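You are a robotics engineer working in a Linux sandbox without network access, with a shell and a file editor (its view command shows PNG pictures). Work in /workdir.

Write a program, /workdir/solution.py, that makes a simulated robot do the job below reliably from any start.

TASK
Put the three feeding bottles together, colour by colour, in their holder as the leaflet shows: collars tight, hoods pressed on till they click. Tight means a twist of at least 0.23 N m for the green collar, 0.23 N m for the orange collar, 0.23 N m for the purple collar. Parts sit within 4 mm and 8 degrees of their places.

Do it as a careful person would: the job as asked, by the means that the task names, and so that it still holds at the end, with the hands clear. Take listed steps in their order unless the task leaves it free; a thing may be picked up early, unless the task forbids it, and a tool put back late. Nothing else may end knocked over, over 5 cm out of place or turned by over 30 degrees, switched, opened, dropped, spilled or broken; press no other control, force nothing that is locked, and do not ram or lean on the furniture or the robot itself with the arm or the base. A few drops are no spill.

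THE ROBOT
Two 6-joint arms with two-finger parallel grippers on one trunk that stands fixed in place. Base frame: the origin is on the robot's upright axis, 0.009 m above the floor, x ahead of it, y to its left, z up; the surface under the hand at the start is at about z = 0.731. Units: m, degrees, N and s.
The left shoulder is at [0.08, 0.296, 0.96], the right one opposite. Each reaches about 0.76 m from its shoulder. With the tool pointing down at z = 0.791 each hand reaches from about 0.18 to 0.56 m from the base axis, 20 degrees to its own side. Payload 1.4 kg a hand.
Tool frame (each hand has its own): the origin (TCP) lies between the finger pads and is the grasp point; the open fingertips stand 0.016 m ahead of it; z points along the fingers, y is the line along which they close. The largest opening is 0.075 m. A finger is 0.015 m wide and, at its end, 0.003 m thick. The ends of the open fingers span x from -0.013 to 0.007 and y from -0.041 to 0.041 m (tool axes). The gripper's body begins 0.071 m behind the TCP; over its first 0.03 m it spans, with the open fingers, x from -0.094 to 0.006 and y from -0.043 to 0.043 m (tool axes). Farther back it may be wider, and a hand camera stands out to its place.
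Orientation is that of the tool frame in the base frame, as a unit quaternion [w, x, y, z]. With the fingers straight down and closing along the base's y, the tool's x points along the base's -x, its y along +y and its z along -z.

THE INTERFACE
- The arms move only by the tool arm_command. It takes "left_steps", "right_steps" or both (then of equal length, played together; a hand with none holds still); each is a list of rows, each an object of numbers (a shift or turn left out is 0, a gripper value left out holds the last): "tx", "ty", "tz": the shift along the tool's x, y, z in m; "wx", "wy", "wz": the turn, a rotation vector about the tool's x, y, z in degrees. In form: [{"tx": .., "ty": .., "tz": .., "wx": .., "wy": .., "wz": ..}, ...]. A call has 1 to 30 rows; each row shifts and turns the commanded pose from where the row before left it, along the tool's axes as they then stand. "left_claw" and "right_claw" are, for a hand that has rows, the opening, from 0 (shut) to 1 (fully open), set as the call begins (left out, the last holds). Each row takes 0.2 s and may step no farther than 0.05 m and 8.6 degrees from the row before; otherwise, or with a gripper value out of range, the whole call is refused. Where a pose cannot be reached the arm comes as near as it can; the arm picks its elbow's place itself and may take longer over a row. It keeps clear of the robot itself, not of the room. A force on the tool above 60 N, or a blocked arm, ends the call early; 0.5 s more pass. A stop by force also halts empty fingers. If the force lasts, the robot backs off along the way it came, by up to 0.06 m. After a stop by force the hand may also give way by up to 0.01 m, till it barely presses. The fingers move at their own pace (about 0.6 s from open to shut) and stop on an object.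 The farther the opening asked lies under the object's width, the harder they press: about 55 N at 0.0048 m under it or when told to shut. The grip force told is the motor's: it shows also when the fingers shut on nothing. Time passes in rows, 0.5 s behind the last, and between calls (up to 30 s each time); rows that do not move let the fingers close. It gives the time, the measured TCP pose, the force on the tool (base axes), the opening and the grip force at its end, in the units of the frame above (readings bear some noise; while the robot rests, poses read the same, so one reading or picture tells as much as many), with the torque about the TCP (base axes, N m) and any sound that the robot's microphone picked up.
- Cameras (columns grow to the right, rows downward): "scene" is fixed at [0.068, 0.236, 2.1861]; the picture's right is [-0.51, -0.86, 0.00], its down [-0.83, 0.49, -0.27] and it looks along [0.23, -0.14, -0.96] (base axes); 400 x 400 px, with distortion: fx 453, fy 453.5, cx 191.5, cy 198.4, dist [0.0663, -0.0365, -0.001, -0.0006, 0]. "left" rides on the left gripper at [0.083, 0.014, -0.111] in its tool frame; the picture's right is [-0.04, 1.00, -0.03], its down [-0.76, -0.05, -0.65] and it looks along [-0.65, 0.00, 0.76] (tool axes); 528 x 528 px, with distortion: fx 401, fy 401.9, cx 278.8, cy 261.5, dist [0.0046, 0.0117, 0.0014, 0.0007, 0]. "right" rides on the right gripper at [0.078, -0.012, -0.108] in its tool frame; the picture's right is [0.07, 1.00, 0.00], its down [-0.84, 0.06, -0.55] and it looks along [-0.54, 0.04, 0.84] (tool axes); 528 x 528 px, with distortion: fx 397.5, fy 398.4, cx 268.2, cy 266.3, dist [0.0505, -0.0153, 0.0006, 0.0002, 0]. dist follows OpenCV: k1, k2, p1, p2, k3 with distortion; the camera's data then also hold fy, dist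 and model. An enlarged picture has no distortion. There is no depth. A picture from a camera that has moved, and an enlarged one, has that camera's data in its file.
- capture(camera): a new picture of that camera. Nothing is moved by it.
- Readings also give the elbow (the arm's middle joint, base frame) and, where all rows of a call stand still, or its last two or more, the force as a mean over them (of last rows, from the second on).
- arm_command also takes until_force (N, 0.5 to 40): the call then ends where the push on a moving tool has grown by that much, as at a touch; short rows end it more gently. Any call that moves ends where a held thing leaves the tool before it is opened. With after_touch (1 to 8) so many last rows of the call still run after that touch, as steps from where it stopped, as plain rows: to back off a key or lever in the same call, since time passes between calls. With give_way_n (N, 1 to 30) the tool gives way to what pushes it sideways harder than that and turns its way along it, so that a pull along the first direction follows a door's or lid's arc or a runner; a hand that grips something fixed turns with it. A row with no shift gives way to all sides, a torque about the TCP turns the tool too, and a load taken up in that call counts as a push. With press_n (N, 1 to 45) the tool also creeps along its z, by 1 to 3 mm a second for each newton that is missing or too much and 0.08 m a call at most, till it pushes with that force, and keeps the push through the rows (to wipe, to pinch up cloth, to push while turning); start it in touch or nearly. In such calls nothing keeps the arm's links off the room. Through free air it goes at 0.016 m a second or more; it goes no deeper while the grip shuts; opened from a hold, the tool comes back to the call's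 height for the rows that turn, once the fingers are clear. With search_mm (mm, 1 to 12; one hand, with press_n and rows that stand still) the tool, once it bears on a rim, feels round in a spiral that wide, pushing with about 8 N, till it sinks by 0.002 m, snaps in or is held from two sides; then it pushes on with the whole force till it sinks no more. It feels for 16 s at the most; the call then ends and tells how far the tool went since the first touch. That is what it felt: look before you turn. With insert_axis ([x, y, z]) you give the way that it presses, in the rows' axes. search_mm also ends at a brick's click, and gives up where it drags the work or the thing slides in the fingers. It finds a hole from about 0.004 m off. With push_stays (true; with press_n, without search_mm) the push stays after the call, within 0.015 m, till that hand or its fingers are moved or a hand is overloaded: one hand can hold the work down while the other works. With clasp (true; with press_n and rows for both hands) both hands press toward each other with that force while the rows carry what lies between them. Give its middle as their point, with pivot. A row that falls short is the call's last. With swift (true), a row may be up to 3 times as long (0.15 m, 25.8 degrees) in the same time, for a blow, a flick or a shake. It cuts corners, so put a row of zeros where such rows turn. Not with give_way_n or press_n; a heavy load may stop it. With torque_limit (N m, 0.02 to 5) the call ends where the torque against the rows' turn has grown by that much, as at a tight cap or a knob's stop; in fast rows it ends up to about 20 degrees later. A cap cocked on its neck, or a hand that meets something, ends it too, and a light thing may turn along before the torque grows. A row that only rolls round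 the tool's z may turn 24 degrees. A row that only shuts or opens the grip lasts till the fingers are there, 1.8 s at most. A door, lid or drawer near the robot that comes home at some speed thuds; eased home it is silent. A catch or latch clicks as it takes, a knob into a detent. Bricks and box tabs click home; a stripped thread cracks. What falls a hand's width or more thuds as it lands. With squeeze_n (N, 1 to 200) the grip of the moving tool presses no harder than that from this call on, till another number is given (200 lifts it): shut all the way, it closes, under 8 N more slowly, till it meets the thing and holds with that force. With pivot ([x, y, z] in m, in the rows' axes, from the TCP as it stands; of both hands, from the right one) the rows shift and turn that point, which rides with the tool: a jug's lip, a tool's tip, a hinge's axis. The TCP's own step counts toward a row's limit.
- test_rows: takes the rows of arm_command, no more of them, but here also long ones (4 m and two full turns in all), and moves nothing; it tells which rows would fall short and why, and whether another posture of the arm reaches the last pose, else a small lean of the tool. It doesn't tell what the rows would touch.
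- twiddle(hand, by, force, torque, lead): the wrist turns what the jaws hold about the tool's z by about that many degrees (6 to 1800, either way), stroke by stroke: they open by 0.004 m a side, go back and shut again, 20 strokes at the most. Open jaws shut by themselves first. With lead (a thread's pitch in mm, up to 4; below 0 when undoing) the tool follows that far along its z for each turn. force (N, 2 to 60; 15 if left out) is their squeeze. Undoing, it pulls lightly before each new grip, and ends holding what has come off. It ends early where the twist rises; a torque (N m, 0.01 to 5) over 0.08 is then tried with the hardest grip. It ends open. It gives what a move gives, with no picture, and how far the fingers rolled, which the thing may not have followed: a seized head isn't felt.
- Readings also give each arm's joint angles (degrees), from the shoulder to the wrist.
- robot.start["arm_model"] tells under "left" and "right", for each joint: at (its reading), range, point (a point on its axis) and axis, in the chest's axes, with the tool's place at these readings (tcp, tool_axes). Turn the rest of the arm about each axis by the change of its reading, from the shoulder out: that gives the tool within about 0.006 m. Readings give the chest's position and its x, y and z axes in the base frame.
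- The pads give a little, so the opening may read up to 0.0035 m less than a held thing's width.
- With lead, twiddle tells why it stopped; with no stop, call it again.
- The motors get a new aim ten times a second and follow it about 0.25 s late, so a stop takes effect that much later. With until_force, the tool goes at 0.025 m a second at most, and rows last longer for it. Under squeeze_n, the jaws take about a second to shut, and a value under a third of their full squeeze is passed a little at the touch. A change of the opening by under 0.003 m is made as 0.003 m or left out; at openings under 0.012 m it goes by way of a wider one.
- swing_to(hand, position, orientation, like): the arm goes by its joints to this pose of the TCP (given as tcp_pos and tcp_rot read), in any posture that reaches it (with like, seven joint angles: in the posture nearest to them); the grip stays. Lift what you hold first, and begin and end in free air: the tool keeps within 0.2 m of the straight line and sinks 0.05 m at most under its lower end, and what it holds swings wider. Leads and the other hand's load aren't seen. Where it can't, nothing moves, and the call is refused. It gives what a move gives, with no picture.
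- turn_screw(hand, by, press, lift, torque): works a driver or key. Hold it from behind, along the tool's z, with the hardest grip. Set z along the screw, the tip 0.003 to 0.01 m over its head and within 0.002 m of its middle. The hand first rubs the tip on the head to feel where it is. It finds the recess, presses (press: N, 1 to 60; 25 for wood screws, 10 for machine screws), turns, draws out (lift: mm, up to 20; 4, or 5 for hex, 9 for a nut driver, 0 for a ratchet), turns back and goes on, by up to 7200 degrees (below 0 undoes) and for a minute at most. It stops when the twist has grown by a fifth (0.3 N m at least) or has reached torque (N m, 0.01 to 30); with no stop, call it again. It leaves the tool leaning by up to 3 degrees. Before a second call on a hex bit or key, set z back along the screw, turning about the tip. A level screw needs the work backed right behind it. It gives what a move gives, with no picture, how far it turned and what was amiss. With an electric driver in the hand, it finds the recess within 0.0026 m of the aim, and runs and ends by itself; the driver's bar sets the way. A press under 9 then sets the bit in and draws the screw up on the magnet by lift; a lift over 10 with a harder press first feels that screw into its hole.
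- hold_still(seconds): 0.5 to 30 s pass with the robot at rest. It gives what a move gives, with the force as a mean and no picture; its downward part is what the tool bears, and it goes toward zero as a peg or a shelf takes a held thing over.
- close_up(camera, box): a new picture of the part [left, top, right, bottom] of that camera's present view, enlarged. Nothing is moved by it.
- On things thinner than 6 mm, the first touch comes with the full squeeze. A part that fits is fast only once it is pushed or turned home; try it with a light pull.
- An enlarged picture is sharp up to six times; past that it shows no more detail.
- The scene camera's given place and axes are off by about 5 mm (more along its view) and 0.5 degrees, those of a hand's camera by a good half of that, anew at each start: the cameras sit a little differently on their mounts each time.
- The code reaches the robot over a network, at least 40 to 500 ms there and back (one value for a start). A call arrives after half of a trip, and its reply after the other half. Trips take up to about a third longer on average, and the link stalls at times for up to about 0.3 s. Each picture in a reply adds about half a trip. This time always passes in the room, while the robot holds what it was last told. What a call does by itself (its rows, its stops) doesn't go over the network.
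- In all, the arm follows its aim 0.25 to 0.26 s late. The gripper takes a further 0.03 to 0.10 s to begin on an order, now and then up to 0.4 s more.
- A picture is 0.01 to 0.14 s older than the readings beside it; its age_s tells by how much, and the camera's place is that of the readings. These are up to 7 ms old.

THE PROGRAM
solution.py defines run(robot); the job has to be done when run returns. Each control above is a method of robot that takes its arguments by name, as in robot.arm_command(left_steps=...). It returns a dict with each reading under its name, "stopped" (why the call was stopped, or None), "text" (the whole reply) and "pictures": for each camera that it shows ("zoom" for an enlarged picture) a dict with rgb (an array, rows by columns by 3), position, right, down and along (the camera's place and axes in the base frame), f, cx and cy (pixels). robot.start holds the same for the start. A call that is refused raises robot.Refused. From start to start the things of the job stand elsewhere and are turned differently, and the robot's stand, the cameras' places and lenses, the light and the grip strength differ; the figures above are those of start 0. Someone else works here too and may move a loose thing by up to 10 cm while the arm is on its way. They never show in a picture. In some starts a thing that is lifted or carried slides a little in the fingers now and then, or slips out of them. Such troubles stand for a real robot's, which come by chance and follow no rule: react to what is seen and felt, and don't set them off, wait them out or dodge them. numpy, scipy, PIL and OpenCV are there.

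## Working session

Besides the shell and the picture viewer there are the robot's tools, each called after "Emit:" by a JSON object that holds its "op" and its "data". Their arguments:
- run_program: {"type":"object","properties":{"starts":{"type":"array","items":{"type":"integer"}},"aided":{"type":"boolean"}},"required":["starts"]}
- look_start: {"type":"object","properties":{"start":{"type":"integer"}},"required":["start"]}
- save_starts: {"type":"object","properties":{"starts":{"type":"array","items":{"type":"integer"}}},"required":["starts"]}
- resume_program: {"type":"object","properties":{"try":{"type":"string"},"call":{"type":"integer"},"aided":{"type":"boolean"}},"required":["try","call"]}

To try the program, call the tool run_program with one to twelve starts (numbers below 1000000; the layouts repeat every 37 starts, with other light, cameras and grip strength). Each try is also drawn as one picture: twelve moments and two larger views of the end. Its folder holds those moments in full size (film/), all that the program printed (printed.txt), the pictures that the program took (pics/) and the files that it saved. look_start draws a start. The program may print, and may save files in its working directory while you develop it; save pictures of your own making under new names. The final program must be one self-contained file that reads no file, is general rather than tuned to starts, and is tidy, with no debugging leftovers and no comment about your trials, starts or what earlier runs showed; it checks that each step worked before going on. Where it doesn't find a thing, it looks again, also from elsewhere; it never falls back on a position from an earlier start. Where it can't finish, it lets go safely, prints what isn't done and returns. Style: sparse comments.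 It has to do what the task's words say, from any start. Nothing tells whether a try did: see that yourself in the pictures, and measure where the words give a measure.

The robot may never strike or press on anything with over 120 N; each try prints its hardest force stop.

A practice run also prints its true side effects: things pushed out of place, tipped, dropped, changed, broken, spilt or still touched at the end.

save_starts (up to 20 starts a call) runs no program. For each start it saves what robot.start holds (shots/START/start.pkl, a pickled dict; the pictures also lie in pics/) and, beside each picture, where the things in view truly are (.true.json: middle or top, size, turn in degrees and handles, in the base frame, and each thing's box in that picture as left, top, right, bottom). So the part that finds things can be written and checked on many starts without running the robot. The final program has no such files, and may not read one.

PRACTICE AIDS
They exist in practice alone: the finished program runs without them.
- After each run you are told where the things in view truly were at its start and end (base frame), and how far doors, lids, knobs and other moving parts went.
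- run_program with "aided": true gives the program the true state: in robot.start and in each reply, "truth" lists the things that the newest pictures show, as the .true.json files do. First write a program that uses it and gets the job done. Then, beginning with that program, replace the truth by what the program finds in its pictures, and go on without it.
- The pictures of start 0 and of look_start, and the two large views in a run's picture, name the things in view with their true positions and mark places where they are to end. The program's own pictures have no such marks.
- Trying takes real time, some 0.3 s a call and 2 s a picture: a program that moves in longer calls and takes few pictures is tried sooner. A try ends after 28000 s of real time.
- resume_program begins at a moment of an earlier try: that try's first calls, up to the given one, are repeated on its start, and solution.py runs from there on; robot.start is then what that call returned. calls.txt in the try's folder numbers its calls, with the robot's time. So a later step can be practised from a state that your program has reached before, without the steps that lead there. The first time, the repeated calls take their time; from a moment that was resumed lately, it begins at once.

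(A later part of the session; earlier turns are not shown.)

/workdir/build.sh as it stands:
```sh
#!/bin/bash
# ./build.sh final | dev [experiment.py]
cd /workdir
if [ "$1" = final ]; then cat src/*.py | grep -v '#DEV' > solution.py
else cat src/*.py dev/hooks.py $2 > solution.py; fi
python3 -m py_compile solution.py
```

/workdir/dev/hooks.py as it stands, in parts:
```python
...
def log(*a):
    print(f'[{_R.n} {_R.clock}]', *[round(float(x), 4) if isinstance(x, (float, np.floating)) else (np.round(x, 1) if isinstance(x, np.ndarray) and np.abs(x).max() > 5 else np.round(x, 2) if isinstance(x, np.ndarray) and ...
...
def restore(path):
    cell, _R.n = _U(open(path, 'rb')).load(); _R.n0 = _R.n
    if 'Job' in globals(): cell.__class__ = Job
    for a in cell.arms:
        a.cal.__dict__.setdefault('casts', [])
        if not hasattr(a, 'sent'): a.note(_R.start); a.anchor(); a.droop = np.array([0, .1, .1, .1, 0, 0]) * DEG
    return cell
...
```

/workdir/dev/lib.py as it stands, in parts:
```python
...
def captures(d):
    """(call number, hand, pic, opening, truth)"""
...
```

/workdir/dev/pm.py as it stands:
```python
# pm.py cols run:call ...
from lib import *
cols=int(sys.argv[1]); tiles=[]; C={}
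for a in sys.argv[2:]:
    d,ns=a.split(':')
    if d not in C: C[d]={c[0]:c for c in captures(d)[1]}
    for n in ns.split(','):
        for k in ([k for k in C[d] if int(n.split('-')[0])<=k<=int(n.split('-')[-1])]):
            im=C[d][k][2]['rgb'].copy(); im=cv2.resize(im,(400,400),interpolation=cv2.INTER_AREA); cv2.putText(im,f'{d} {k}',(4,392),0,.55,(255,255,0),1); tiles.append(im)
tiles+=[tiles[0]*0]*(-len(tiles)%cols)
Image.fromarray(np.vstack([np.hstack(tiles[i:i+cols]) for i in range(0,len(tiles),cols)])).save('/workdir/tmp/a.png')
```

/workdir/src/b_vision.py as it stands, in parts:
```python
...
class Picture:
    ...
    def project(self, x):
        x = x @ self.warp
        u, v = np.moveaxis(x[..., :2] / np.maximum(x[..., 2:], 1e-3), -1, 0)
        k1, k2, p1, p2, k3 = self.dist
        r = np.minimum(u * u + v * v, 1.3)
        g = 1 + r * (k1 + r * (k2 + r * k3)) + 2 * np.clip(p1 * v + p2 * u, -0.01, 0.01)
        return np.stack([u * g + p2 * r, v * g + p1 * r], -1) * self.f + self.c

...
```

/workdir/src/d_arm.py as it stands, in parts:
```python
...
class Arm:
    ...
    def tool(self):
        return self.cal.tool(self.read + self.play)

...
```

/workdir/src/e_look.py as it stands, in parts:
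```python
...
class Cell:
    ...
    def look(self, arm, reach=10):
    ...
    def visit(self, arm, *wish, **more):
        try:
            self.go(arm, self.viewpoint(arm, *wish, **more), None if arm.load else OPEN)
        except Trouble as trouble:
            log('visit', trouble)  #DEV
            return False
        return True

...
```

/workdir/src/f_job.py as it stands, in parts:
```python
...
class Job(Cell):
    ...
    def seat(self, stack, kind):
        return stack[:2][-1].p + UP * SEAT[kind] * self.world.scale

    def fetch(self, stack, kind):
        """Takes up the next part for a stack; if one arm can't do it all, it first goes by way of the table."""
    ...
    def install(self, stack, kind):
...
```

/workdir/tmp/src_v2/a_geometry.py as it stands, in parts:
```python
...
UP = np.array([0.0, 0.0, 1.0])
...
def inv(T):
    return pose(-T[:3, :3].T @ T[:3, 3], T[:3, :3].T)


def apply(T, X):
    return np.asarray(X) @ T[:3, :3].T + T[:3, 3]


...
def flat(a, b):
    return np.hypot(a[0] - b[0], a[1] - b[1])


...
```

View /workdir/tmp/a.png

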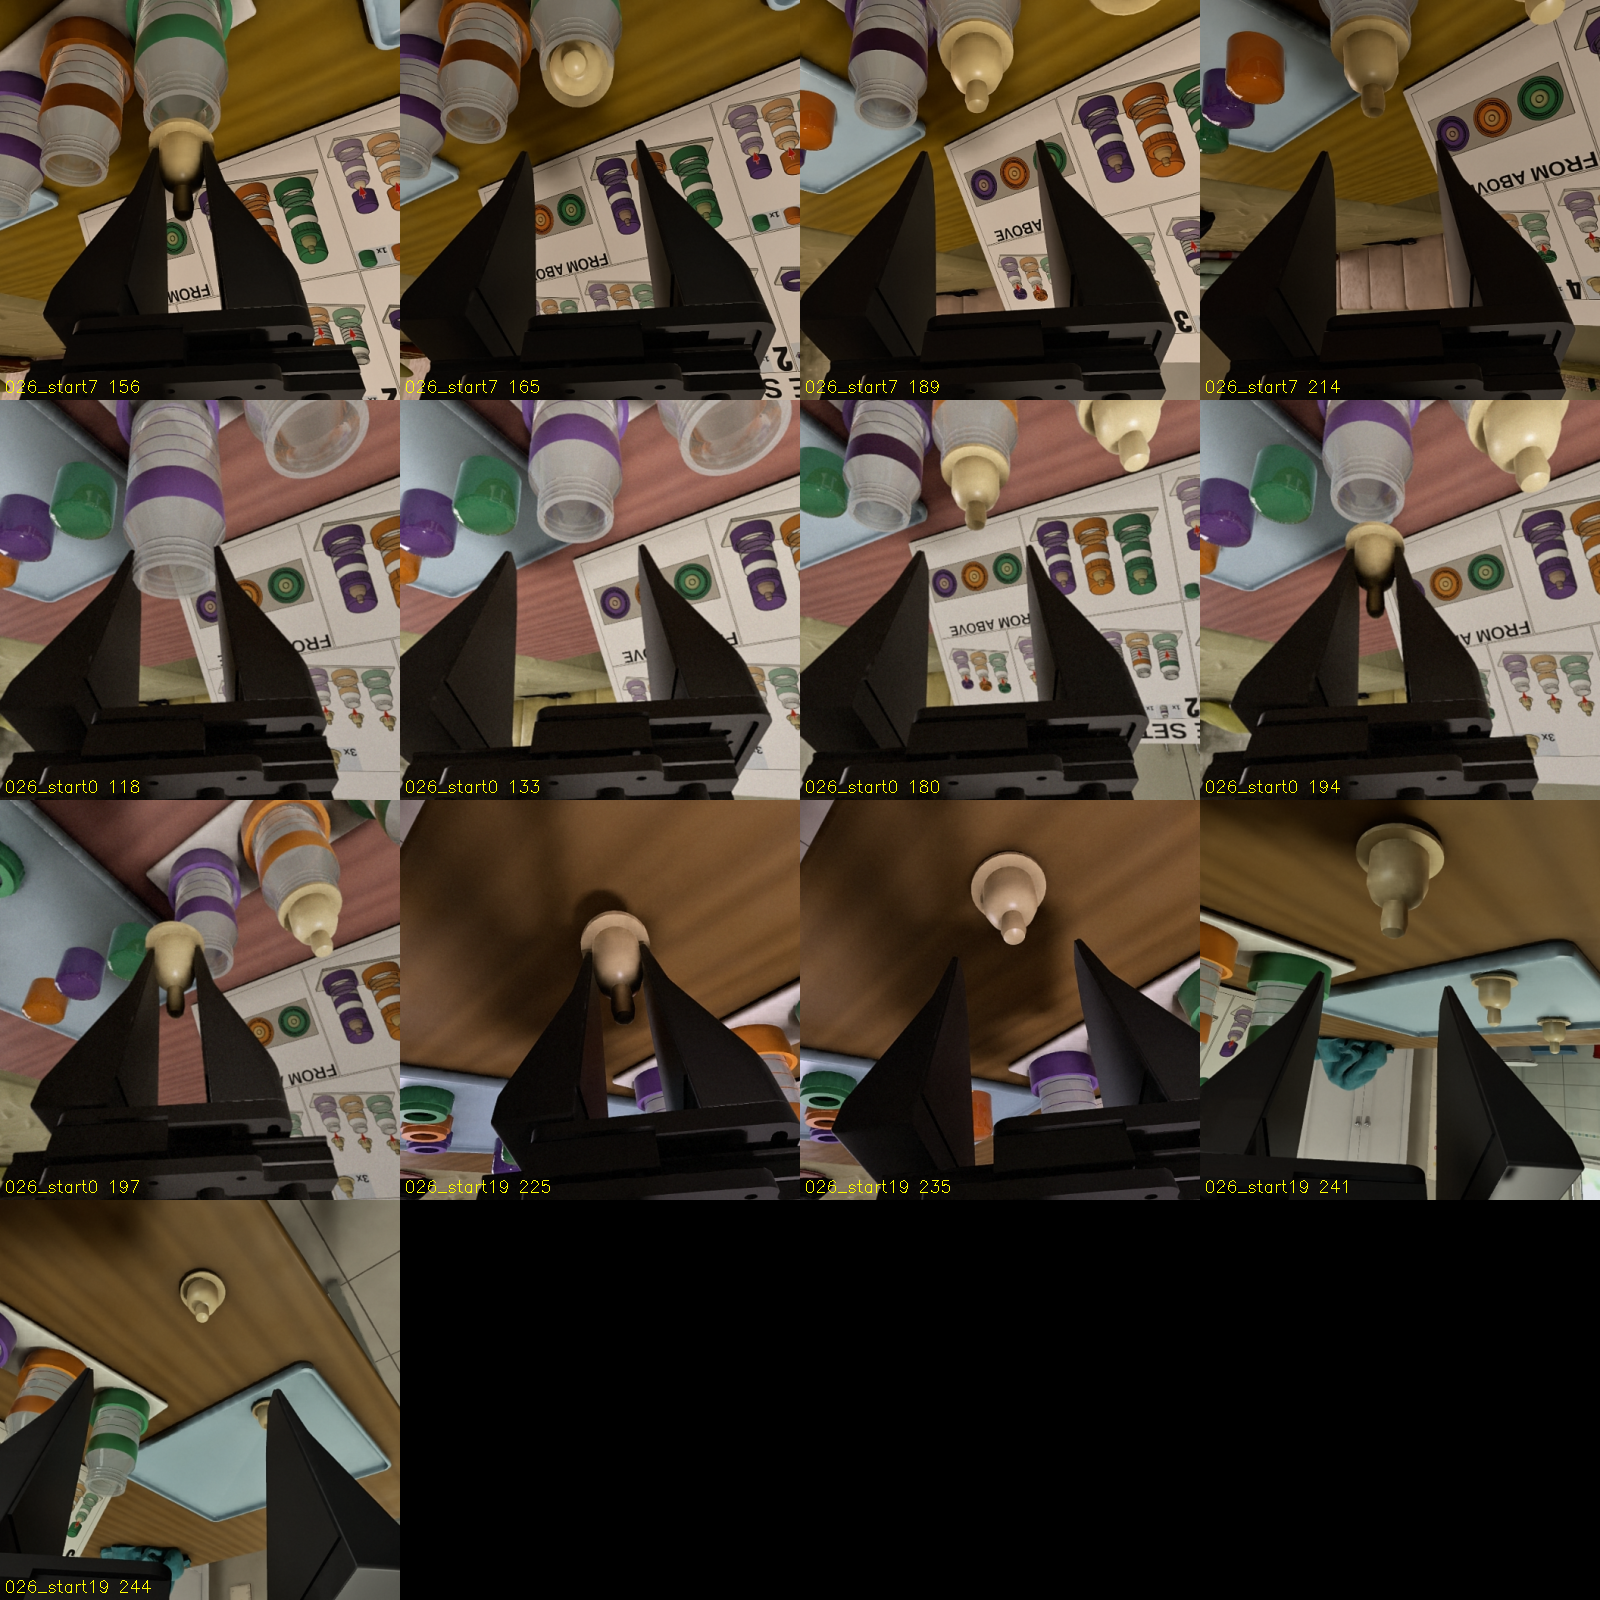

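```bash
cd /workdir; cat > dev/tr.py <<'EOF'
# tr.py run from to names...  : truth at each capture
from lib import *
_,caps=captures(sys.argv[1])
for n,h,pic,op,tr in caps:
    if int(sys.argv[2])<=n<=int(sys.argv[3]):
        print(n,h,' | '.join(f"{x['name'][0]}{x['name'].split()[-1][:3]} {int(x['centre'][0]*1000)},{int(x['centre'][1]*1000)} z{int(x['foot_top_z'][0]*1000)} t{x['tilt']}"+(f" y{x['yaw']}" if 'holder' in x['name'] else '') for x in tr or [] if any(k in x['name'] for k in sys.argv[4:])))
EOF
cd dev; python3 tr.py 026_start7 143 230 nipple feeding holder; python3 tr.py 026_start0 70 200 nipple feeding holder; cd ..; ./T 026_start0 118 133 xxx; ./T 026_start7 150 165 xxx
```

```text
143 left bhol 453,-59 z749 t0 y-99.0 | gbot 465,15 z757 t0 | snip 385,312 z753 t0 | obot 453,-59 z757 t0 | snip 383,253 z753 t0 | pbot 441,-133 z757 t0 | snip 365,194 z753 t0
147 left bhol 453,-59 z749 t0 y-99.0 | gbot 465,15 z757 t0 | snip 385,312 z753 t0 | obot 453,-59 z757 t0 | snip 383,253 z753 t0 | pbot 441,-133 z757 t0 | snip 365,194 z753 t0
151 left bhol 453,-59 z749 t0 y-99.0 | gbot 465,15 z757 t0 | snip 385,312 z753 t0 | obot 453,-59 z757 t0 | snip 383,253 z753 t0 | pbot 441,-133 z757 t0 | snip 365,194 z753 t0
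156 left bhol 453,-59 z749 t0 y-99.0 | gbot 465,15 z757 t0 | snip 385,312 z753 t0 | obot 453,-59 z757 t0 | snip 383,253 z753 t0 | pbot 441,-133 z757 t0 | snip 461,17 z868 t1
165 left bhol 453,-59 z749 t0 y-99.0 | gbot 464,15 z757 t0 | snip 385,312 z753 t0 | obot 453,-59 z757 t0 | snip 383,253 z753 t0 | pbot 441,-133 z757 t0 | snip 458,21 z831 t46
169 left bhol 453,-59 z749 t0 y-99.0 | gbot 464,15 z757 t0 | snip 385,312 z753 t0 | obot 453,-59 z757 t0 | snip 383,253 z753 t0 | pbot 441,-133 z757 t0 | snip 458,21 z831 t46
173 left bhol 453,-59 z749 t0 y-99.0 | gbot 464,15 z757 t0 | snip 385,313 z753 t0 | obot 453,-59 z757 t0 | snip 383,253 z753 t0 | pbot 441,-133 z757 t0 | snip 458,21 z831 t46
178 left bhol 453,-59 z749 t0 y-99.0 | gbot 464,15 z757 t0 | snip 452,-58 z871 t0 | obot 453,-59 z757 t0 | snip 383,253 z753 t0 | pbot 441,-133 z757 t0 | snip 458,21 z831 t46
189 left bhol 453,-59 z749 t0 y-99.0 | gbot 464,15 z757 t0 | snip 452,-58 z848 t4 | obot 452,-58 z757 t0 | snip 383,253 z753 t0 | pbot 441,-133 z757 t0 | snip 455,19 z836 t62
193 left bhol 453,-59 z749 t0 y-99.0 | gbot 464,15 z757 t0 | snip 452,-58 z848 t4 | obot 452,-58 z757 t0 | snip 383,253 z753 t0 | pbot 441,-133 z757 t0 | snip 455,19 z836 t62
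199 left bhol 453,-59 z749 t0 y-99.0 | gbot 464,15 z757 t0 | snip 452,-58 z848 t4 | obot 452,-58 z757 t0 | snip 384,253 z753 t0 | pbot 441,-133 z757 t0 | snip 455,19 z836 t62
204 left bhol 453,-59 z749 t0 y-99.0 | gbot 464,15 z757 t0 | snip 452,-58 z848 t4 | obot 452,-58 z757 t0 | snip 440,-130 z867 t1 | pbot 441,-133 z757 t0 | snip 455,19 z836 t62
214 left bhol 453,-59 z749 t0 y-99.0 | gbot 464,15 z757 t0 | snip 452,-58 z848 t4 | obot 452,-58 z757 t0 | snip 440,-133 z849 t0 | pbot 440,-132 z757 t0 | snip 455,19 z836 t62
220 right bhol 453,-59 z749 t0 y-99.0 | gbot 464,15 z757 t0 | snip 452,-58 z848 t4 | obot 452,-58 z757 t0 | snip 440,-133 z849 t0 | pbot 440,-132 z757 t0 | snip 455,19 z836 t62
224 right bhol 453,-59 z749 t0 y-99.0 | gbot 464,15 z757 t0 | snip 452,-58 z848 t4 | obot 452,-58 z757 t0 | snip 440,-133 z849 t0 | pbot 440,-132 z757 t0 | snip 455,19 z836 t62
229 right bhol 453,-59 z749 t0 y-99.0 | gbot 464,15 z757 t0 | snip 452,-58 z848 t4 | obot 452,-58 z757 t0 | snip 440,-133 z849 t0 | pbot 440,-132 z757 t0 | snip 455,19 z836 t62
74 left bhol 517,93 z731 t0 y-88.0 | gbot 511,168 z773 t1 | snip 382,472 z735 t0 | obot 479,389 z735 t0 | snip 366,400 z735 t0 | pbot 544,473 z735 t0 | snip 366,315 z735 t0
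84 left bhol 516,86 z731 t0 y-86.0 | gbot 511,161 z738 t0 | snip 382,472 z735 t0 | obot 479,389 z735 t0 | snip 366,400 z735 t0 | pbot 544,473 z735 t0 | snip 366,315 z735 t0
88 left bhol 516,86 z731 t0 y-86.0 | gbot 511,161 z738 t0 | snip 382,472 z735 t0 | obot 479,389 z735 t0 | snip 366,400 z735 t0 | pbot 544,473 z735 t0 | snip 366,315 z735 t0
92 left bhol 516,86 z731 t0 y-86.0 | gbot 511,161 z738 t0 | snip 382,472 z735 t0 | obot 479,389 z735 t0 | snip 366,400 z735 t0 | pbot 544,473 z735 t0 | snip 366,315 z735 t0
97 left bhol 516,86 z731 t0 y-86.0 | gbot 511,161 z738 t0 | snip 382,472 z735 t0 | obot 512,95 z769 t1 | snip 366,400 z735 t0 | pbot 544,473 z735 t0 | snip 366,315 z735 t0
105 left bhol 514,86 z731 t0 y-87.0 | gbot 510,161 z738 t0 | snip 382,472 z735 t0 | obot 514,86 z738 t0 | snip 366,400 z735 t0 | pbot 544,473 z735 t0 | snip 366,315 z735 t0
109 left bhol 514,86 z731 t0 y-87.0 | gbot 510,161 z738 t0 | snip 382,472 z735 t0 | obot 514,86 z738 t0 | snip 366,400 z735 t0 | pbot 544,473 z735 t0 | snip 366,315 z735 t0
113 left bhol 514,86 z731 t0 y-87.0 | gbot 510,161 z738 t0 | snip 382,472 z735 t0 | obot 514,86 z738 t0 | snip 366,400 z735 t0 | pbot 544,473 z735 t0 | snip 366,315 z735 t0
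118 left bhol 514,86 z731 t0 y-87.0 | gbot 510,161 z738 t0 | snip 382,472 z735 t0 | obot 514,86 z738 t0 | snip 366,400 z735 t0 | pbot 517,17 z774 t1 | snip 366,315 z735 t0
121 left bhol 514,86 z731 t0 y-87.0 | gbot 510,161 z738 t0 | snip 382,472 z735 t0 | obot 514,86 z738 t0 | snip 366,400 z735 t0 | pbot 419,55 z815 t11 | snip 366,315 z735 t0
133 left bhol 514,86 z731 t0 y-87.0 | gbot 510,161 z738 t0 | snip 382,472 z735 t0 | obot 514,86 z738 t0 | snip 366,400 z735 t0 | pbot 519,11 z738 t0 | snip 366,315 z735 t0
137 left bhol 514,86 z731 t0 y-87.0 | gbot 510,161 z738 t0 | snip 382,472 z735 t0 | obot 514,86 z738 t0 | snip 366,400 z735 t0 | pbot 519,11 z738 t0 | snip 366,315 z735 t0
142 left bhol 514,86 z731 t0 y-87.0 | gbot 510,161 z738 t0 | snip 382,472 z735 t0 | obot 514,86 z738 t0 | snip 366,400 z735 t0 | pbot 519,11 z738 t0 | snip 366,315 z735 t0
147 left bhol 514,86 z731 t0 y-87.0 | gbot 510,161 z738 t0 | snip 382,472 z735 t0 | obot 514,86 z738 t0 | snip 366,400 z735 t0 | pbot 519,11 z738 t0 | snip 510,165 z852 t0
156 left bhol 514,86 z731 t0 y-87.0 | gbot 510,161 z738 t0 | snip 382,472 z735 t0 | obot 514,86 z738 t0 | snip 366,400 z735 t0 | pbot 519,11 z738 t0 | snip 509,161 z831 t0
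160 left bhol 514,86 z731 t0 y-87.0 | gbot 510,161 z738 t0 | snip 382,472 z735 t0 | obot 514,86 z738 t0 | snip 366,400 z735 t0 | pbot 519,11 z738 t0 | snip 509,161 z831 t0
165 left bhol 514,86 z731 t0 y-87.0 | gbot 510,161 z738 t0 | snip 382,472 z735 t0 | obot 514,86 z738 t0 | snip 365,401 z735 t0 | pbot 519,11 z738 t0 | snip 509,161 z831 t0
170 left bhol 514,86 z731 t0 y-87.0 | gbot 510,161 z738 t0 | snip 382,472 z735 t0 | obot 514,86 z738 t0 | snip 515,90 z854 t0 | pbot 519,11 z738 t0 | snip 509,161 z831 t0
180 left bhol 514,86 z731 t0 y-87.0 | gbot 510,161 z738 t0 | snip 382,472 z735 t0 | obot 515,86 z738 t0 | snip 515,86 z831 t0 | pbot 519,11 z738 t0 | snip 509,161 z831 t0
184 left bhol 514,86 z731 t0 y-87.0 | gbot 510,161 z738 t0 | snip 382,472 z735 t0 | obot 515,86 z738 t0 | snip 515,86 z831 t0 | pbot 519,11 z738 t0 | snip 509,161 z831 t0
189 left bhol 514,86 z731 t0 y-87.0 | gbot 510,161 z738 t0 | snip 382,472 z735 t0 | obot 515,86 z738 t0 | snip 515,86 z831 t0 | pbot 519,11 z738 t0 | snip 509,161 z831 t0
194 left bhol 514,86 z731 t0 y-87.0 | gbot 510,161 z738 t0 | snip 521,14 z857 t0 | obot 515,86 z738 t0 | snip 515,86 z831 t0 | pbot 519,11 z738 t0 | snip 509,161 z831 t0
197 left bhol 514,86 z731 t0 y-87.0 | gbot 510,161 z738 t0 | snip 464,28 z867 t11 | obot 515,86 z738 t0 | snip 515,86 z831 t0 | pbot 519,11 z738 t0 | snip 509,161 z831 t0
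199 left bhol 514,86 z731 t0 y-87.0 | gbot 510,161 z738 t0 | snip 464,28 z867 t11 | obot 515,86 z738 t0 | snip 515,86 z831 t0 | pbot 519,11 z738 t0 | snip 509,161 z831 t0
[118 239.0] view pr:0.04!0.2 oh:0.94/0.2 ph:0.94/0.2 gh:0.69/0.3 ob:0.40!0.3 [-0.14 -0.05 -0.03 -0.04 -0.03 -0.01]
[118 239.0] T bottle [0.517, 0.017] z0.774 yaw161.0 tilt1 
[118 239.0] held purple bottle 0.9479 [0.208 -0.414 -0.067] [0.214 0.156 -0.1]
[121 243.2] view pr:0.53!0.3 gr:0.54!0.3 oh:0.53!0.4 ph:0.85/0.2 gc:0.28!0.7 gh:0.00!0.0 gb:0.65/0.1 or:0.92/0.3 ob:0.89/0.2 [0.38 0.01 0.07 0.2 0.2 -0.1]
[125 251.9] settle [-0.97 0.96 -3.17] [0.05 0.41 0.3 0.21 -0.06 0.19]
[126 254.9] settle [-1.7 0.5 -5.1] [0.01 0.6 0.55 0.03 -0.19 0.2]
[127 258.4] settle [1.13 -0.06 2.75] [0.08 0.13 0.14 0.16 -0.13 0.07]
[129 266.3] push 0 err [-0.91 1.23 -1.46] [0.2 0. -0.] gap 0.017 F [-0.8 -0.8 3.5] M [0. 0.11 0.02] open 35.5 31.5
[133 274.9] view pr:0.00!0.1 oh:0.74/0.9 gh:0.77/1.2 ob:0.63/0.5 ph:0.88/0.4 pb:0.31!0.8 [-0.01 -0.05 -0.01 0.01 -0.04 -0.]
[133 274.9] misfit purple bottle 0.4385 0.7837 [-0.42 -4.43 -4.07] [0.4 1.49 -0.]
[133 274.9] CHECKPOINT bottle
[133 274.9] plan nipple 0.2517
[133 274.9] hover left nipple [0.365 0.315 0.737] 0.0 [2.2 27.1 126.3 16.3 0.5 -1.5]
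[150 319.7] shut 0.0246 gap 0.003 F [1.2 0. -0.5] M [-0.01 0.01 0.] open 20.5 9.4
[151 319.7] T nipple [0.385, 0.312] z0.753 yaw25.0 tilt0 nipple [0.383, 0.253] z0.753 yaw-53.0 tilt0 nipple [0.365, 0.194] z0.753 yaw93.0 tilt0 
[152 323.6] hover left nipple [0.465 0.017 0.85] 0.0 [-34.7 42.5 70.3 46.5 -1.8 1.5]
[156 331.5] view gr:0.87!0.1 or:0.97/0.2 pr:0.88!0.1 gb:0.79/0.3 ob:0.91/0.2 pb:0.88/0.2 [0.07 0.02 0.03 0.03 -0.06 0.19]
[156 331.5] T nipple [0.385, 0.312] z0.753 yaw25.0 tilt0 nipple [0.383, 0.253] z0.753 yaw-53.0 tilt0 nipple [0.461, 0.017] z0.868 yaw76.0 tilt1 
[156 331.5] held nipple 0.8248 [0.262 -0.172 -0.202] [-0.172 0.705 0.063]
[158 338.4] settle [-0.85 0.43 -1.96] [-0.04 0.22 0.44 -0.08 -0.02 0.07]
[159 341.6] settle [-0.43 -0.13 1.1] [-0.06 -0.04 0.38 -0.03 -0.03 0.1]
[161 348.8] push 0 err [-0.18 1.15 -1.28] [0.2 -0. 0.2] gap 0.015 F [-0.4 0.3 1.4] M [0.01 -0.02 0.03] open 18.7 12.2
[165 358.0] view or:0.95/0.2 pr:1.00!0.1 ob:0.89/0.2 pb:0.87/0.2 gb:0.00!0.4 cn:0.07!1.0 [0.06 -0.01 -0. 0.02 -0.01 0.01]
[165 358.0] misfit nipple 0.3285 1.0 [0. -0.6 -5.2] [-0.152 0.418 0.]
[165 358.0] plan nipple 2.0167
[165 358.0] hover left nipple [0.385 0.314 0.754] 0.4542 [5.1 18.4 136.4 1.7 -10.4 -19.4]
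```

```bash
cd /workdir; ls runs/026_start7/*.pkl; cat > tmp/x.py <<'EOF'


def experiment(robot):
    job = restore('/workdir/runs/026_start7/ck_143_bottle.pkl')
    arm, eye = job.left, job.right
    follow, park = arm.follow, job.park
    for stack in job.stacks:
        job.park = park; arm.follow = follow
        job.fetch(stack, 'nipple')
        mouth = stack[1].p + UP * 0.105
        job.visit(eye, mouth, 0.3, 20, 30)
        job.park = lambda a: None
        view = job.look(eye)
        u, v = view.picture.project(apply(inv(view.camera), mouth))
        def spy(path, *a, **k):
            r = follow(path, *a, **k)
            if np.linalg.norm(arm.tool[:3, 3] - mouth) < 0.09:
                robot.close_up(camera='right', box=[int(u - 45), int(v - 45), int(u + 45), int(v + 45)])
                log('spy', len(path), ((arm.tool @ arm.load.T)[:3, 3] - job.seat(stack, 'nipple')) * 1000 if arm.load else None, arm.opening, arm.force)
                log([(x['name'][:3], x['centre'], x['tilt']) for x in _R.truth if flat(x['centre'], mouth) < 0.03 and 'holder' not in x['name']])
            return r
        arm.follow = spy
        job.install(stack, 'nipple')
EOF
./build.sh dev tmp/x.py
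```

```text
runs/026_start7/calls.pkl
runs/026_start7/ck_143_bottle.pkl
runs/026_start7/ck_214_nipple.pkl
runs/026_start7/ck_238_trouble.pkl
runs/026_start7/ck_253_trouble.pkl
runs/026_start7/ck_270_trouble.pkl
runs/026_start7/ck_285_trouble.pkl
runs/026_start7/ck_66_survey.pkl
runs/026_start7/kept.pkl
```

Emit:
{"op": "resume_program", "data": {"try": "026_start7", "call": 143, "aided": true}}

```text
start 7: the program ran to its end; ended at 357 s after 30 calls; force stops 0; side effects: feed teat2 is still touched; picture: runs/029_start7/film.png
truly, at the start (base frame, m): bottle holder middle [0.452, -0.059, 0.763], turned -98.0 degrees; green feeding bottle middle [0.539, 0.27, 0.801], turned 75.0 degrees; silicone nipple middle [0.385, 0.312, 0.773], turned 25.0 degrees; orange feeding bottle middle [0.518, 0.15, 0.801], turned -167.0 degrees; silicone nipple middle [0.383, 0.253, 0.773], turned -53.0 degrees; purple feeding bottle middle [0.499, 0.224, 0.801], turned -34.0 degrees; silicone nipple middle [0.365, 0.194, 0.773], turned 93.0 degrees; green collar middle [0.305, -0.397, 0.763], turned 100.0 degrees; green hood middle [0.413, -0.443, 0.775], turned 98.0 degrees; orange collar middle [0.343, -0.333, 0.763], turned -178.0 degrees; orange hood middle [0.43, -0.297, 0.775], turned -37.0 degrees; purple collar middle [0.323, -0.28, 0.763], turned -113.0 degrees; purple hood middle [0.421, -0.36, 0.775], turned -74.0 degrees; collar tray middle [0.378, -0.358, 0.756], turned -99.0 degrees; bottle tray middle [0.457, 0.238, 0.756], turned -98.0 degrees
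truly, at the end (base frame, m): bottle holder middle [0.453, -0.059, 0.763], turned -99.0 degrees; green feeding bottle middle [0.465, 0.015, 0.805], turned 33.0 degrees; silicone nipple middle [0.385, 0.312, 0.773], turned 25.0 degrees; orange feeding bottle middle [0.453, -0.059, 0.805], turned 169.0 degrees; silicone nipple middle [0.383, 0.253, 0.773], turned -53.0 degrees; purple feeding bottle middle [0.441, -0.133, 0.805], turned -66.0 degrees; silicone nipple middle [0.461, 0.01, 0.878], turned 77.0 degrees; green collar middle [0.305, -0.397, 0.763], turned 100.0 degrees; green hood middle [0.413, -0.443, 0.775], turned 98.0 degrees; orange collar middle [0.343, -0.333, 0.763], turned -178.0 degrees; orange hood middle [0.43, -0.297, 0.775], turned -37.0 degrees; purple collar middle [0.323, -0.28, 0.763], turned -113.0 degrees; purple hood middle [0.421, -0.36, 0.775], turned -74.0 degrees; bottle tray middle [0.457, 0.238, 0.756], turned -98.0 degrees; bottle set leaflet middle [0.715, -0.094, 0.882], turned -100.0 degrees; collar tray middle [0.378, -0.358, 0.756], turned -99.0 degrees
CRASH
```

```bash
cd /workdir; ./L 029_start7 | grep -v "view\|T nipple" | cut -c1-170
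```

```text
[143 0] plan nipple 1.2182
[143 0] hover left nipple [0.367 0.195 0.754] 0.2182 [-18.5 19.9 132.6 7.2 -1.6 1.3]
[149 316.7] settle [-0.027 -0.876 -0.024] [-0.19 0.13 0.11 0.1 0.06 0.05]
[150 319.6] shut 0.0246 gap 0.002 F [-1.5 0.7 0.2] M [-0.02 0. -0.02] open 19.4 13.6
[155 328.3] hover left nipple [0.465 0.017 0.85] 0.0 [-34.7 42.7 69.7 47. -1.8 1.5]
[158 333.4] spy 17 [-1. 3.3 50.8] 0.019 [1.3 -1.5 0.7]
[158 333.4] [(gre, [0.465, 0.015, 0.805], 0), (sil, [0.466, 0.018, 0.921], 0)]
[160 337.2] spy 13 [-1.3 0.8 20.6] 0.019 [1.1 -0.7 0.4]
[160 337.2] [(gre, [0.465, 0.015, 0.805], 0), (sil, [0.463, 0.016, 0.89], 1)]
[161 337.2] held nipple 0.8699 [0.793 -0.072 -0.719] [-0.36 1.46 0.13]
[163 341.7] spy 13 [-1.9 1.2 10.1] 0.019 [1.6 0.2 -0.4]
[163 341.7] [(gre, [0.465, 0.015, 0.805], 0), (sil, [0.463, 0.016, 0.879], 1)]
[165 345.0] spy 11 [-1.9 1.3 10.6] 0.019 [0.8 -0.5 -0.1]
[165 345.0] [(gre, [0.465, 0.015, 0.805], 0), (sil, [0.463, 0.016, 0.879], 1)]
[165 345.0] settle [-1.68 1.19 -4.79] [-0.05 0.34 0.72 -0.16 0. 0.12]
[167 348.4] spy 11 [-0.7 1.7 13.8] 0.019 [-1.1 1.4 -1.]
[167 348.4] [(gre, [0.465, 0.015, 0.805], 0), (sil, [0.463, 0.016, 0.883], 1)]
[167 348.4] settle [-0.62 1.67 -1.59] [0.06 -0.04 1.03 -0.39 0.01 0.11]
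[169 352.0] spy 12 [1.8 -0.7 10.1] 0.019 [-1.4 0.6 -1.5]
[169 352.0] [(gre, [0.465, 0.015, 0.805], 0), (sil, [0.465, 0.013, 0.879], 2)]
[169 352.0] settle [1.79 -0.5 2.4] [0.18 0.22 -0.2 0.2 -0.41 -0.02]
[171 355.4] spy 11 [-0.79 0.56 3.32] 0.019 [0.8 -0.7 -0.3]
[171 355.4] [(gre, [0.465, 0.015, 0.805], 0), (sil, [0.464, 0.015, 0.872], 1)]
[171 355.4] settle [-0.53 0.44 -4.34] [0.09 0.84 -0.03 0.26 -0.35 -0.25]
[172 357.0] >> arm_command None [left hand out of reach, approached as far as the arm can: row 2 (row 2: the arm would meet the other arm; short by 0.006 m and 1.0 degree
[173 357.0] REFUSED swing_to it found no way there; nothing moved
[173 357.0] Traceback (most recent call last):
 File "solution.py", line 1576, in run
 try: (experiment if experiment in globals() else _run)(_R)
 ~~~~~~~~~~~~~~~~~~~~~~~~~~~~~~~~~~~~~~~~~~~~~~~~~~~^^^^
 File "solution.py", line 1604, in experiment
 job.install(stack, nipple)
 ~~~~~~~~~~~^^^^^^^^^^^^^^^^^
 File "solution.py", line 1338, in install
 T = self.lower(arm, lambda: self.seat(stack, kind), HOVER[kind] * world.scale, self.marks(stack))
 File "solution.py", line 1266, in lower
 arm.glide(T, 0.002)
 ~~~~~~~~~^^^^^^^^^^
 File "solution.py", line 814, in glide
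 self.follow(self.shaken([self.aim_for(pose(A[:3, 3] + way * i / n, rot(w * i / n) @ A[:3, :3]))
 ~~~~~~~~~~~^^^^^^^^^^^^^^^^^^^^^^^^^^^^^^^^^^^^^^^^^^^^^^^^^^^^^^^^^^^^^^^^^^^^^^^^^^^^^^^^^^^^
 for i in range(1, n + 1)]), **options)
 ^^^^^^^^^^^^^^^^^^^^^^^^^^^^^^^^^^^^^^
 File "solution.py", line 1597, in spy
 r = follow(path, *a, **k)
 File "solution.py", line 780, in follow
 raise Trouble(f"the {self.name} arm was stopped ({reply[stopped] or out of reach})")
<run_path>.Trouble: the left arm was stopped (out of reach)

[173 357.0] cpu 1.382
```

```bash
cd /workdir; sed -i 's/job.visit(eye, mouth, 0.3, 20, 30)/job.visit(eye, mouth, 0.4, 25, 25)/; s/45/36/g' tmp/x.py; ./build.sh dev tmp/x.py
```

```text
(no output)
```

Emit:
{"op": "resume_program", "data": {"try": "026_start7", "call": 143, "aided": true}}

```text
start 7: the program ran to its end; ended at 459 s after 78 calls; force stops 0; side effects: feed teat0 is still touched; picture: runs/030_start7/film.png
truly, at the start (base frame, m): bottle holder middle [0.452, -0.059, 0.763], turned -98.0 degrees; green feeding bottle middle [0.539, 0.27, 0.801], turned 75.0 degrees; silicone nipple middle [0.385, 0.312, 0.773], turned 25.0 degrees; orange feeding bottle middle [0.518, 0.15, 0.801], turned -167.0 degrees; silicone nipple middle [0.383, 0.253, 0.773], turned -53.0 degrees; purple feeding bottle middle [0.499, 0.224, 0.801], turned -34.0 degrees; silicone nipple middle [0.365, 0.194, 0.773], turned 93.0 degrees; green collar middle [0.305, -0.397, 0.763], turned 100.0 degrees; green hood middle [0.413, -0.443, 0.775], turned 98.0 degrees; orange collar middle [0.343, -0.333, 0.763], turned -178.0 degrees; orange hood middle [0.43, -0.297, 0.775], turned -37.0 degrees; purple collar middle [0.323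, -0.28, 0.763], turned -113.0 degrees; purple hood middle [0.421, -0.36, 0.775], turned -74.0 degrees; collar tray middle [0.378, -0.358, 0.756], turned -99.0 degrees; bottle tray middle [0.457, 0.238, 0.756], turned -98.0 degrees
truly, at the end (base frame, m): bottle holder middle [0.453, -0.059, 0.763], turned -99.0 degrees; green feeding bottle middle [0.464, 0.015, 0.805], turned 33.0 degrees; silicone nipple middle [0.456, -0.057, 0.884], turned 1.0 degrees; orange feeding bottle middle [0.453, -0.059, 0.805], turned 170.0 degrees; silicone nipple middle [0.383, 0.253, 0.773], turned -53.0 degrees; purple feeding bottle middle [0.441, -0.133, 0.805], turned -66.0 degrees; silicone nipple middle [0.465, 0.014, 0.869], turned 77.0 degrees; green collar middle [0.305, -0.397, 0.763], turned 100.0 degrees; green hood middle [0.413, -0.443, 0.775], turned 98.0 degrees; orange collar middle [0.343, -0.333, 0.763], turned -178.0 degrees; orange hood middle [0.43, -0.297, 0.775], turned -37.0 degrees; purple collar middle [0.323, -0.28, 0.763], turned -113.0 degrees; purple hood middle [0.421, -0.36, 0.775], turned -74.0 degrees; bottle set leaflet middle [0.715, -0.094, 0.882], turned -100.0 degrees; bottle tray middle [0.457, 0.238, 0.756], turned -98.0 degrees; collar tray middle [0.378, -0.358, 0.756], turned -99.0 degrees
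CRASH
```

```bash
cd /workdir; ./L 030_start7 | grep -v "view\|T nipple" | cut -c1-150 | awk '/spy/{printf "%s ",$0; next} {sub(/^\[[0-9]+ [0-9.]+\] \[\(/,""); print}'; cd dev; python3 pm.py 6 030_start7:160-260
```

```text
[143 0] plan nipple 1.2182
[143 0] hover left nipple [0.367 0.195 0.754] 0.2182 [-18.5 19.9 132.6 7.2 -1.6 1.3]
[149 316.7] settle [-0.638 -0.468 -0.677] [-0.18 0.12 0.34 -0.15 0.08 -0.03]
[150 319.5] shut 0.0246 gap 0.003 F [1.7 0.9 -0.3] M [-0.02 0.03 0.01] open 20.0 7.4
[155 328.2] hover left nipple [0.465 0.017 0.85] 0.0 [-34.7 42.5 70.2 46.7 -1.8 1.5]
[158 333.3] spy 17 [-2.4 2.8 49.9] 0.02 [1. -0.3 0.] gre, [0.465, 0.015, 0.805], 0), (sil, [0.465, 0.017, 0.92], 0)]
[160 337.1] spy 13 [-1.4 0.4 20.6] 0.02 [0.9 0.1 -0.1] gre, [0.465, 0.015, 0.805], 0), (sil, [0.463, 0.016, 0.89], 0)]
[161 337.1] held nipple 0.5824 [2.17 0.51 -1.47] [-1.31 4.65 0.48]
[161 337.1] held search 0.7131 [-1.06 1.19 -2.37] [-1.9 -7.6 0.7]
[163 342.1] spy 14 [-0.9 -0.1 14.9] 0.02 [-0.1 -1.3 0.2] gre, [0.465, 0.015, 0.805], 0), (sil, [0.465, 0.013, 0.882], 8)]
[165 345.7] spy 12 [-0. -1.3 9.5] 0.0201 [-0.3 0.3 -0.2] gre, [0.465, 0.015, 0.805], 0), (sil, [0.466, 0.012, 0.877], 7)]
[165 345.7] settle [-0.06 -1.23 1.77] [-0.12 -0.02 0.04 0.05 -0.11 0.16]
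[167 349.1] spy 11 [0.7 0.9 8.3] 0.02 [0.2 0.8 -1.3] gre, [0.465, 0.015, 0.805], 0), (sil, [0.466, 0.014, 0.875], 6)]
[167 349.1] settle [0.627 0.973 0.607] [0.1 -0.47 1.02 -0.66 -0.16 -0.04]
[169 353.1] spy 14 [2.2 -1.4 5.6] 0.02 [1. -0.3 0.2] gre, [0.465, 0.015, 0.805], 1), (sil, [0.467, 0.012, 0.873], 5)]
[171 356.9] spy 13 [1.55 -1.05 1.27] 0.0195 [-2.3 1.3 2.1] gre, [0.465, 0.014, 0.805], 1), (sil, [0.467, 0.013, 0.869], 2)]
[171 356.9] push 0 err [1.37 -0.96 1.26] [-0.2 -0.5 0.1] gap 0.016 F [-2.3 1.3 2.1] M [-0.04 -0.06 0.] open 19.5 9.0
[173 360.8] spy 14 [0.67 0. 2.19] 0.0195 [-1. 1.4 -0.3] gre, [0.464, 0.015, 0.805], 0), (sil, [0.465, 0.013, 0.869], 2)]
[175 362.6] spy 2 None 0.0465 [0.4 0.6 0.1] gre, [0.464, 0.015, 0.805], 0), (sil, [0.465, 0.014, 0.869], 0)]
[177 367.0] spy 15 None 0.0465 [3. -1.8 0.8] gre, [0.464, 0.015, 0.805], 0), (sil, [0.465, 0.014, 0.869], 0)]
[178 367.0] misfit nipple 0.9154 1.0 [-0.09 -0.03 -3.73] [-0.295 -0.304 0.]
[178 367.0] plan nipple 2.0157
[178 367.0] hover left nipple [0.385 0.314 0.754] 0.453 [5.1 18.3 136.4 1.7 -10.4 -19.4]
[186 389.7] settle [-0.198 0.806 -0.341] [0.1 -0.05 0.46 -0.27 -0. 0.08]
[187 392.3] shut 0.0246 gap 0.002 F [0.2 0.7 -0.1] M [0. 0.01 0.02] open 20.2 8.5
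[192 401.5] hover left nipple [0.454 -0.057 0.85] 0.0 [-41.9 47. 63.1 44.1 -2. 1.5]
[195 407.8] spy 22 [-3. 3.6 41.1] 0.02 [2.8 -2.2 0.2] sil, [0.453, -0.057, 0.91], 1), (ora, [0.453, -0.059, 0.805], 0)]
[197 411.6] spy 13 [-2.3 3.4 14.4] 0.02 [1. -1.4 0.3] sil, [0.45, -0.057, 0.883], 1), (ora, [0.453, -0.059, 0.805], 0)]
[198 411.6] held nipple 0.717 [1.76 0.72 -1.32] [-1.62 2.47 0.76]
[200 416.1] spy 13 [-0.5 1.2 9.7] 0.02 [1.4 -1. -0.8] sil, [0.454, -0.057, 0.878], 2), (ora, [0.453, -0.059, 0.805], 0)]
[202 419.5] spy 11 [-1.4 0.6 10.] 0.02 [-0.2 0.2 0.1] sil, [0.453, -0.058, 0.879], 2), (ora, [0.453, -0.059, 0.805], 0)]
[202 419.5] settle [-1.2 0.4 -5.4] [-0.09 0.45 0.56 -0.24 0.1 0.15]
[204 422.8] spy 11 [-1.2 -0.3 11.8] 0.02 [0.4 -0.6 -0.6] sil, [0.453, -0.059, 0.881], 2), (ora, [0.453, -0.059, 0.805], 0)]
[204 422.8] settle [-1.11 -0.41 -3.48] [-0.16 0.53 0.34 -0.09 0.1 0.19]
[206 426.4] spy 12 [-0.8 1. 5.5] 0.02 [0.1 0.8 -0.9] sil, [0.454, -0.058, 0.874], 2), (ora, [0.453, -0.059, 0.805], 0)]
[206 426.4] settle [-0.67 0.94 -2.2] [0.01 0.3 0.7 -0.25 -0.17 -0.02]
[208 429.8] spy 11 [0.6 0.7 8.2] 0.02 [0.5 0.3 -0.4] sil, [0.455, -0.058, 0.877], 2), (ora, [0.453, -0.059, 0.805], 0)]
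[208 429.8] settle [0.599 0.713 0.492] [0.09 0.29 0.28 0.02 -0.18 -0.16]
[210 433.8] spy 14 [2.14 -0.84 3.45] 0.02 [-0.3 0.6 0.5] sil, [0.457, -0.059, 0.872], 3), (ora, [0.453, -0.059, 0.805], 0)]
[212 437.6] spy 13 [2.73 0.24 2.08] 0.02 [0.1 0.3 3.3] sil, [0.457, -0.059, 0.872], 3), (ora, [0.453, -0.059, 0.805], 1)]
[212 437.6] push 0 err [2.52 0.28 2.06] [-0.1 -0.5 -0.] gap 0.022 F [0.1 0.3 3.3] M [0.01 -0.07 0.] open 20.0 7.4
[214 443.8] spy 25 [2.73 -0.45 2.09] 0.02 [0.2 0.5 5.5] sil, [0.458, -0.059, 0.872], 4), (ora, [0.453, -0.059, 0.805], 1)]
[214 443.8] push 0.002 err [2.42 -0.41 2.06] [-0.1 -0.7 0.1] gap 0.022 F [0.2 0.5 5.5] M [-0.02 -0.04 -0.01] open 20.0 7.0
[216 449.9] spy 25 [2.18 -0.13 2.2] 0.02 [0.5 0. 3.5] sil, [0.457, -0.059, 0.872], 4), (ora, [0.453, -0.059, 0.805], 0)]
[216 449.9] push 0.004 err [1.92 -0.11 2.17] [-0. -0.6 0.2] gap 0.022 F [0.5 0. 3.5] M [0.02 0. 0.] open 20.0 7.4
[219 454.8] spy 16 [1.34 0.22 2.99] 0.02 [-0.1 1.4 -1.4] sil, [0.455, -0.059, 0.872], 4), (ora, [0.453, -0.059, 0.805], 0)]
[221 458.4] spy 12 [1.2 1.1 15.] 0.02 [0. 0.9 -0.9] sil, [0.456, -0.057, 0.884], 3), (ora, [0.453, -0.059, 0.805], 0)]
[221 458.4] Traceback (most recent call last):
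 File "solution.py", line 1576, in run
 try: (experiment if experiment in globals() else _run)(_R)
 ~~~~~~~~~~~~~~~~~~~~~~~~~~~~~~~~~~~~~~~~~~~~~~~~~~~^^^^
 File "solution.py", line 1604, in experiment
 job.install(stack, nipple)
 ~~~~~~~~~~~^^^^^^^^^^^^^^^^^
 File "solution.py", line 1338, in install
 T = self.lower(arm, lambda: self.seat(stack, kind), HOVER[kind] * world.scale, self.marks(stack))
 File "solution.py", line 1277, in lower
 raise Trouble(f"the {thing} doesnt go down into its place")
<run_path>.Trouble: the nipple doesnt go down into its place

[221 458.4] cpu 4.1306
```

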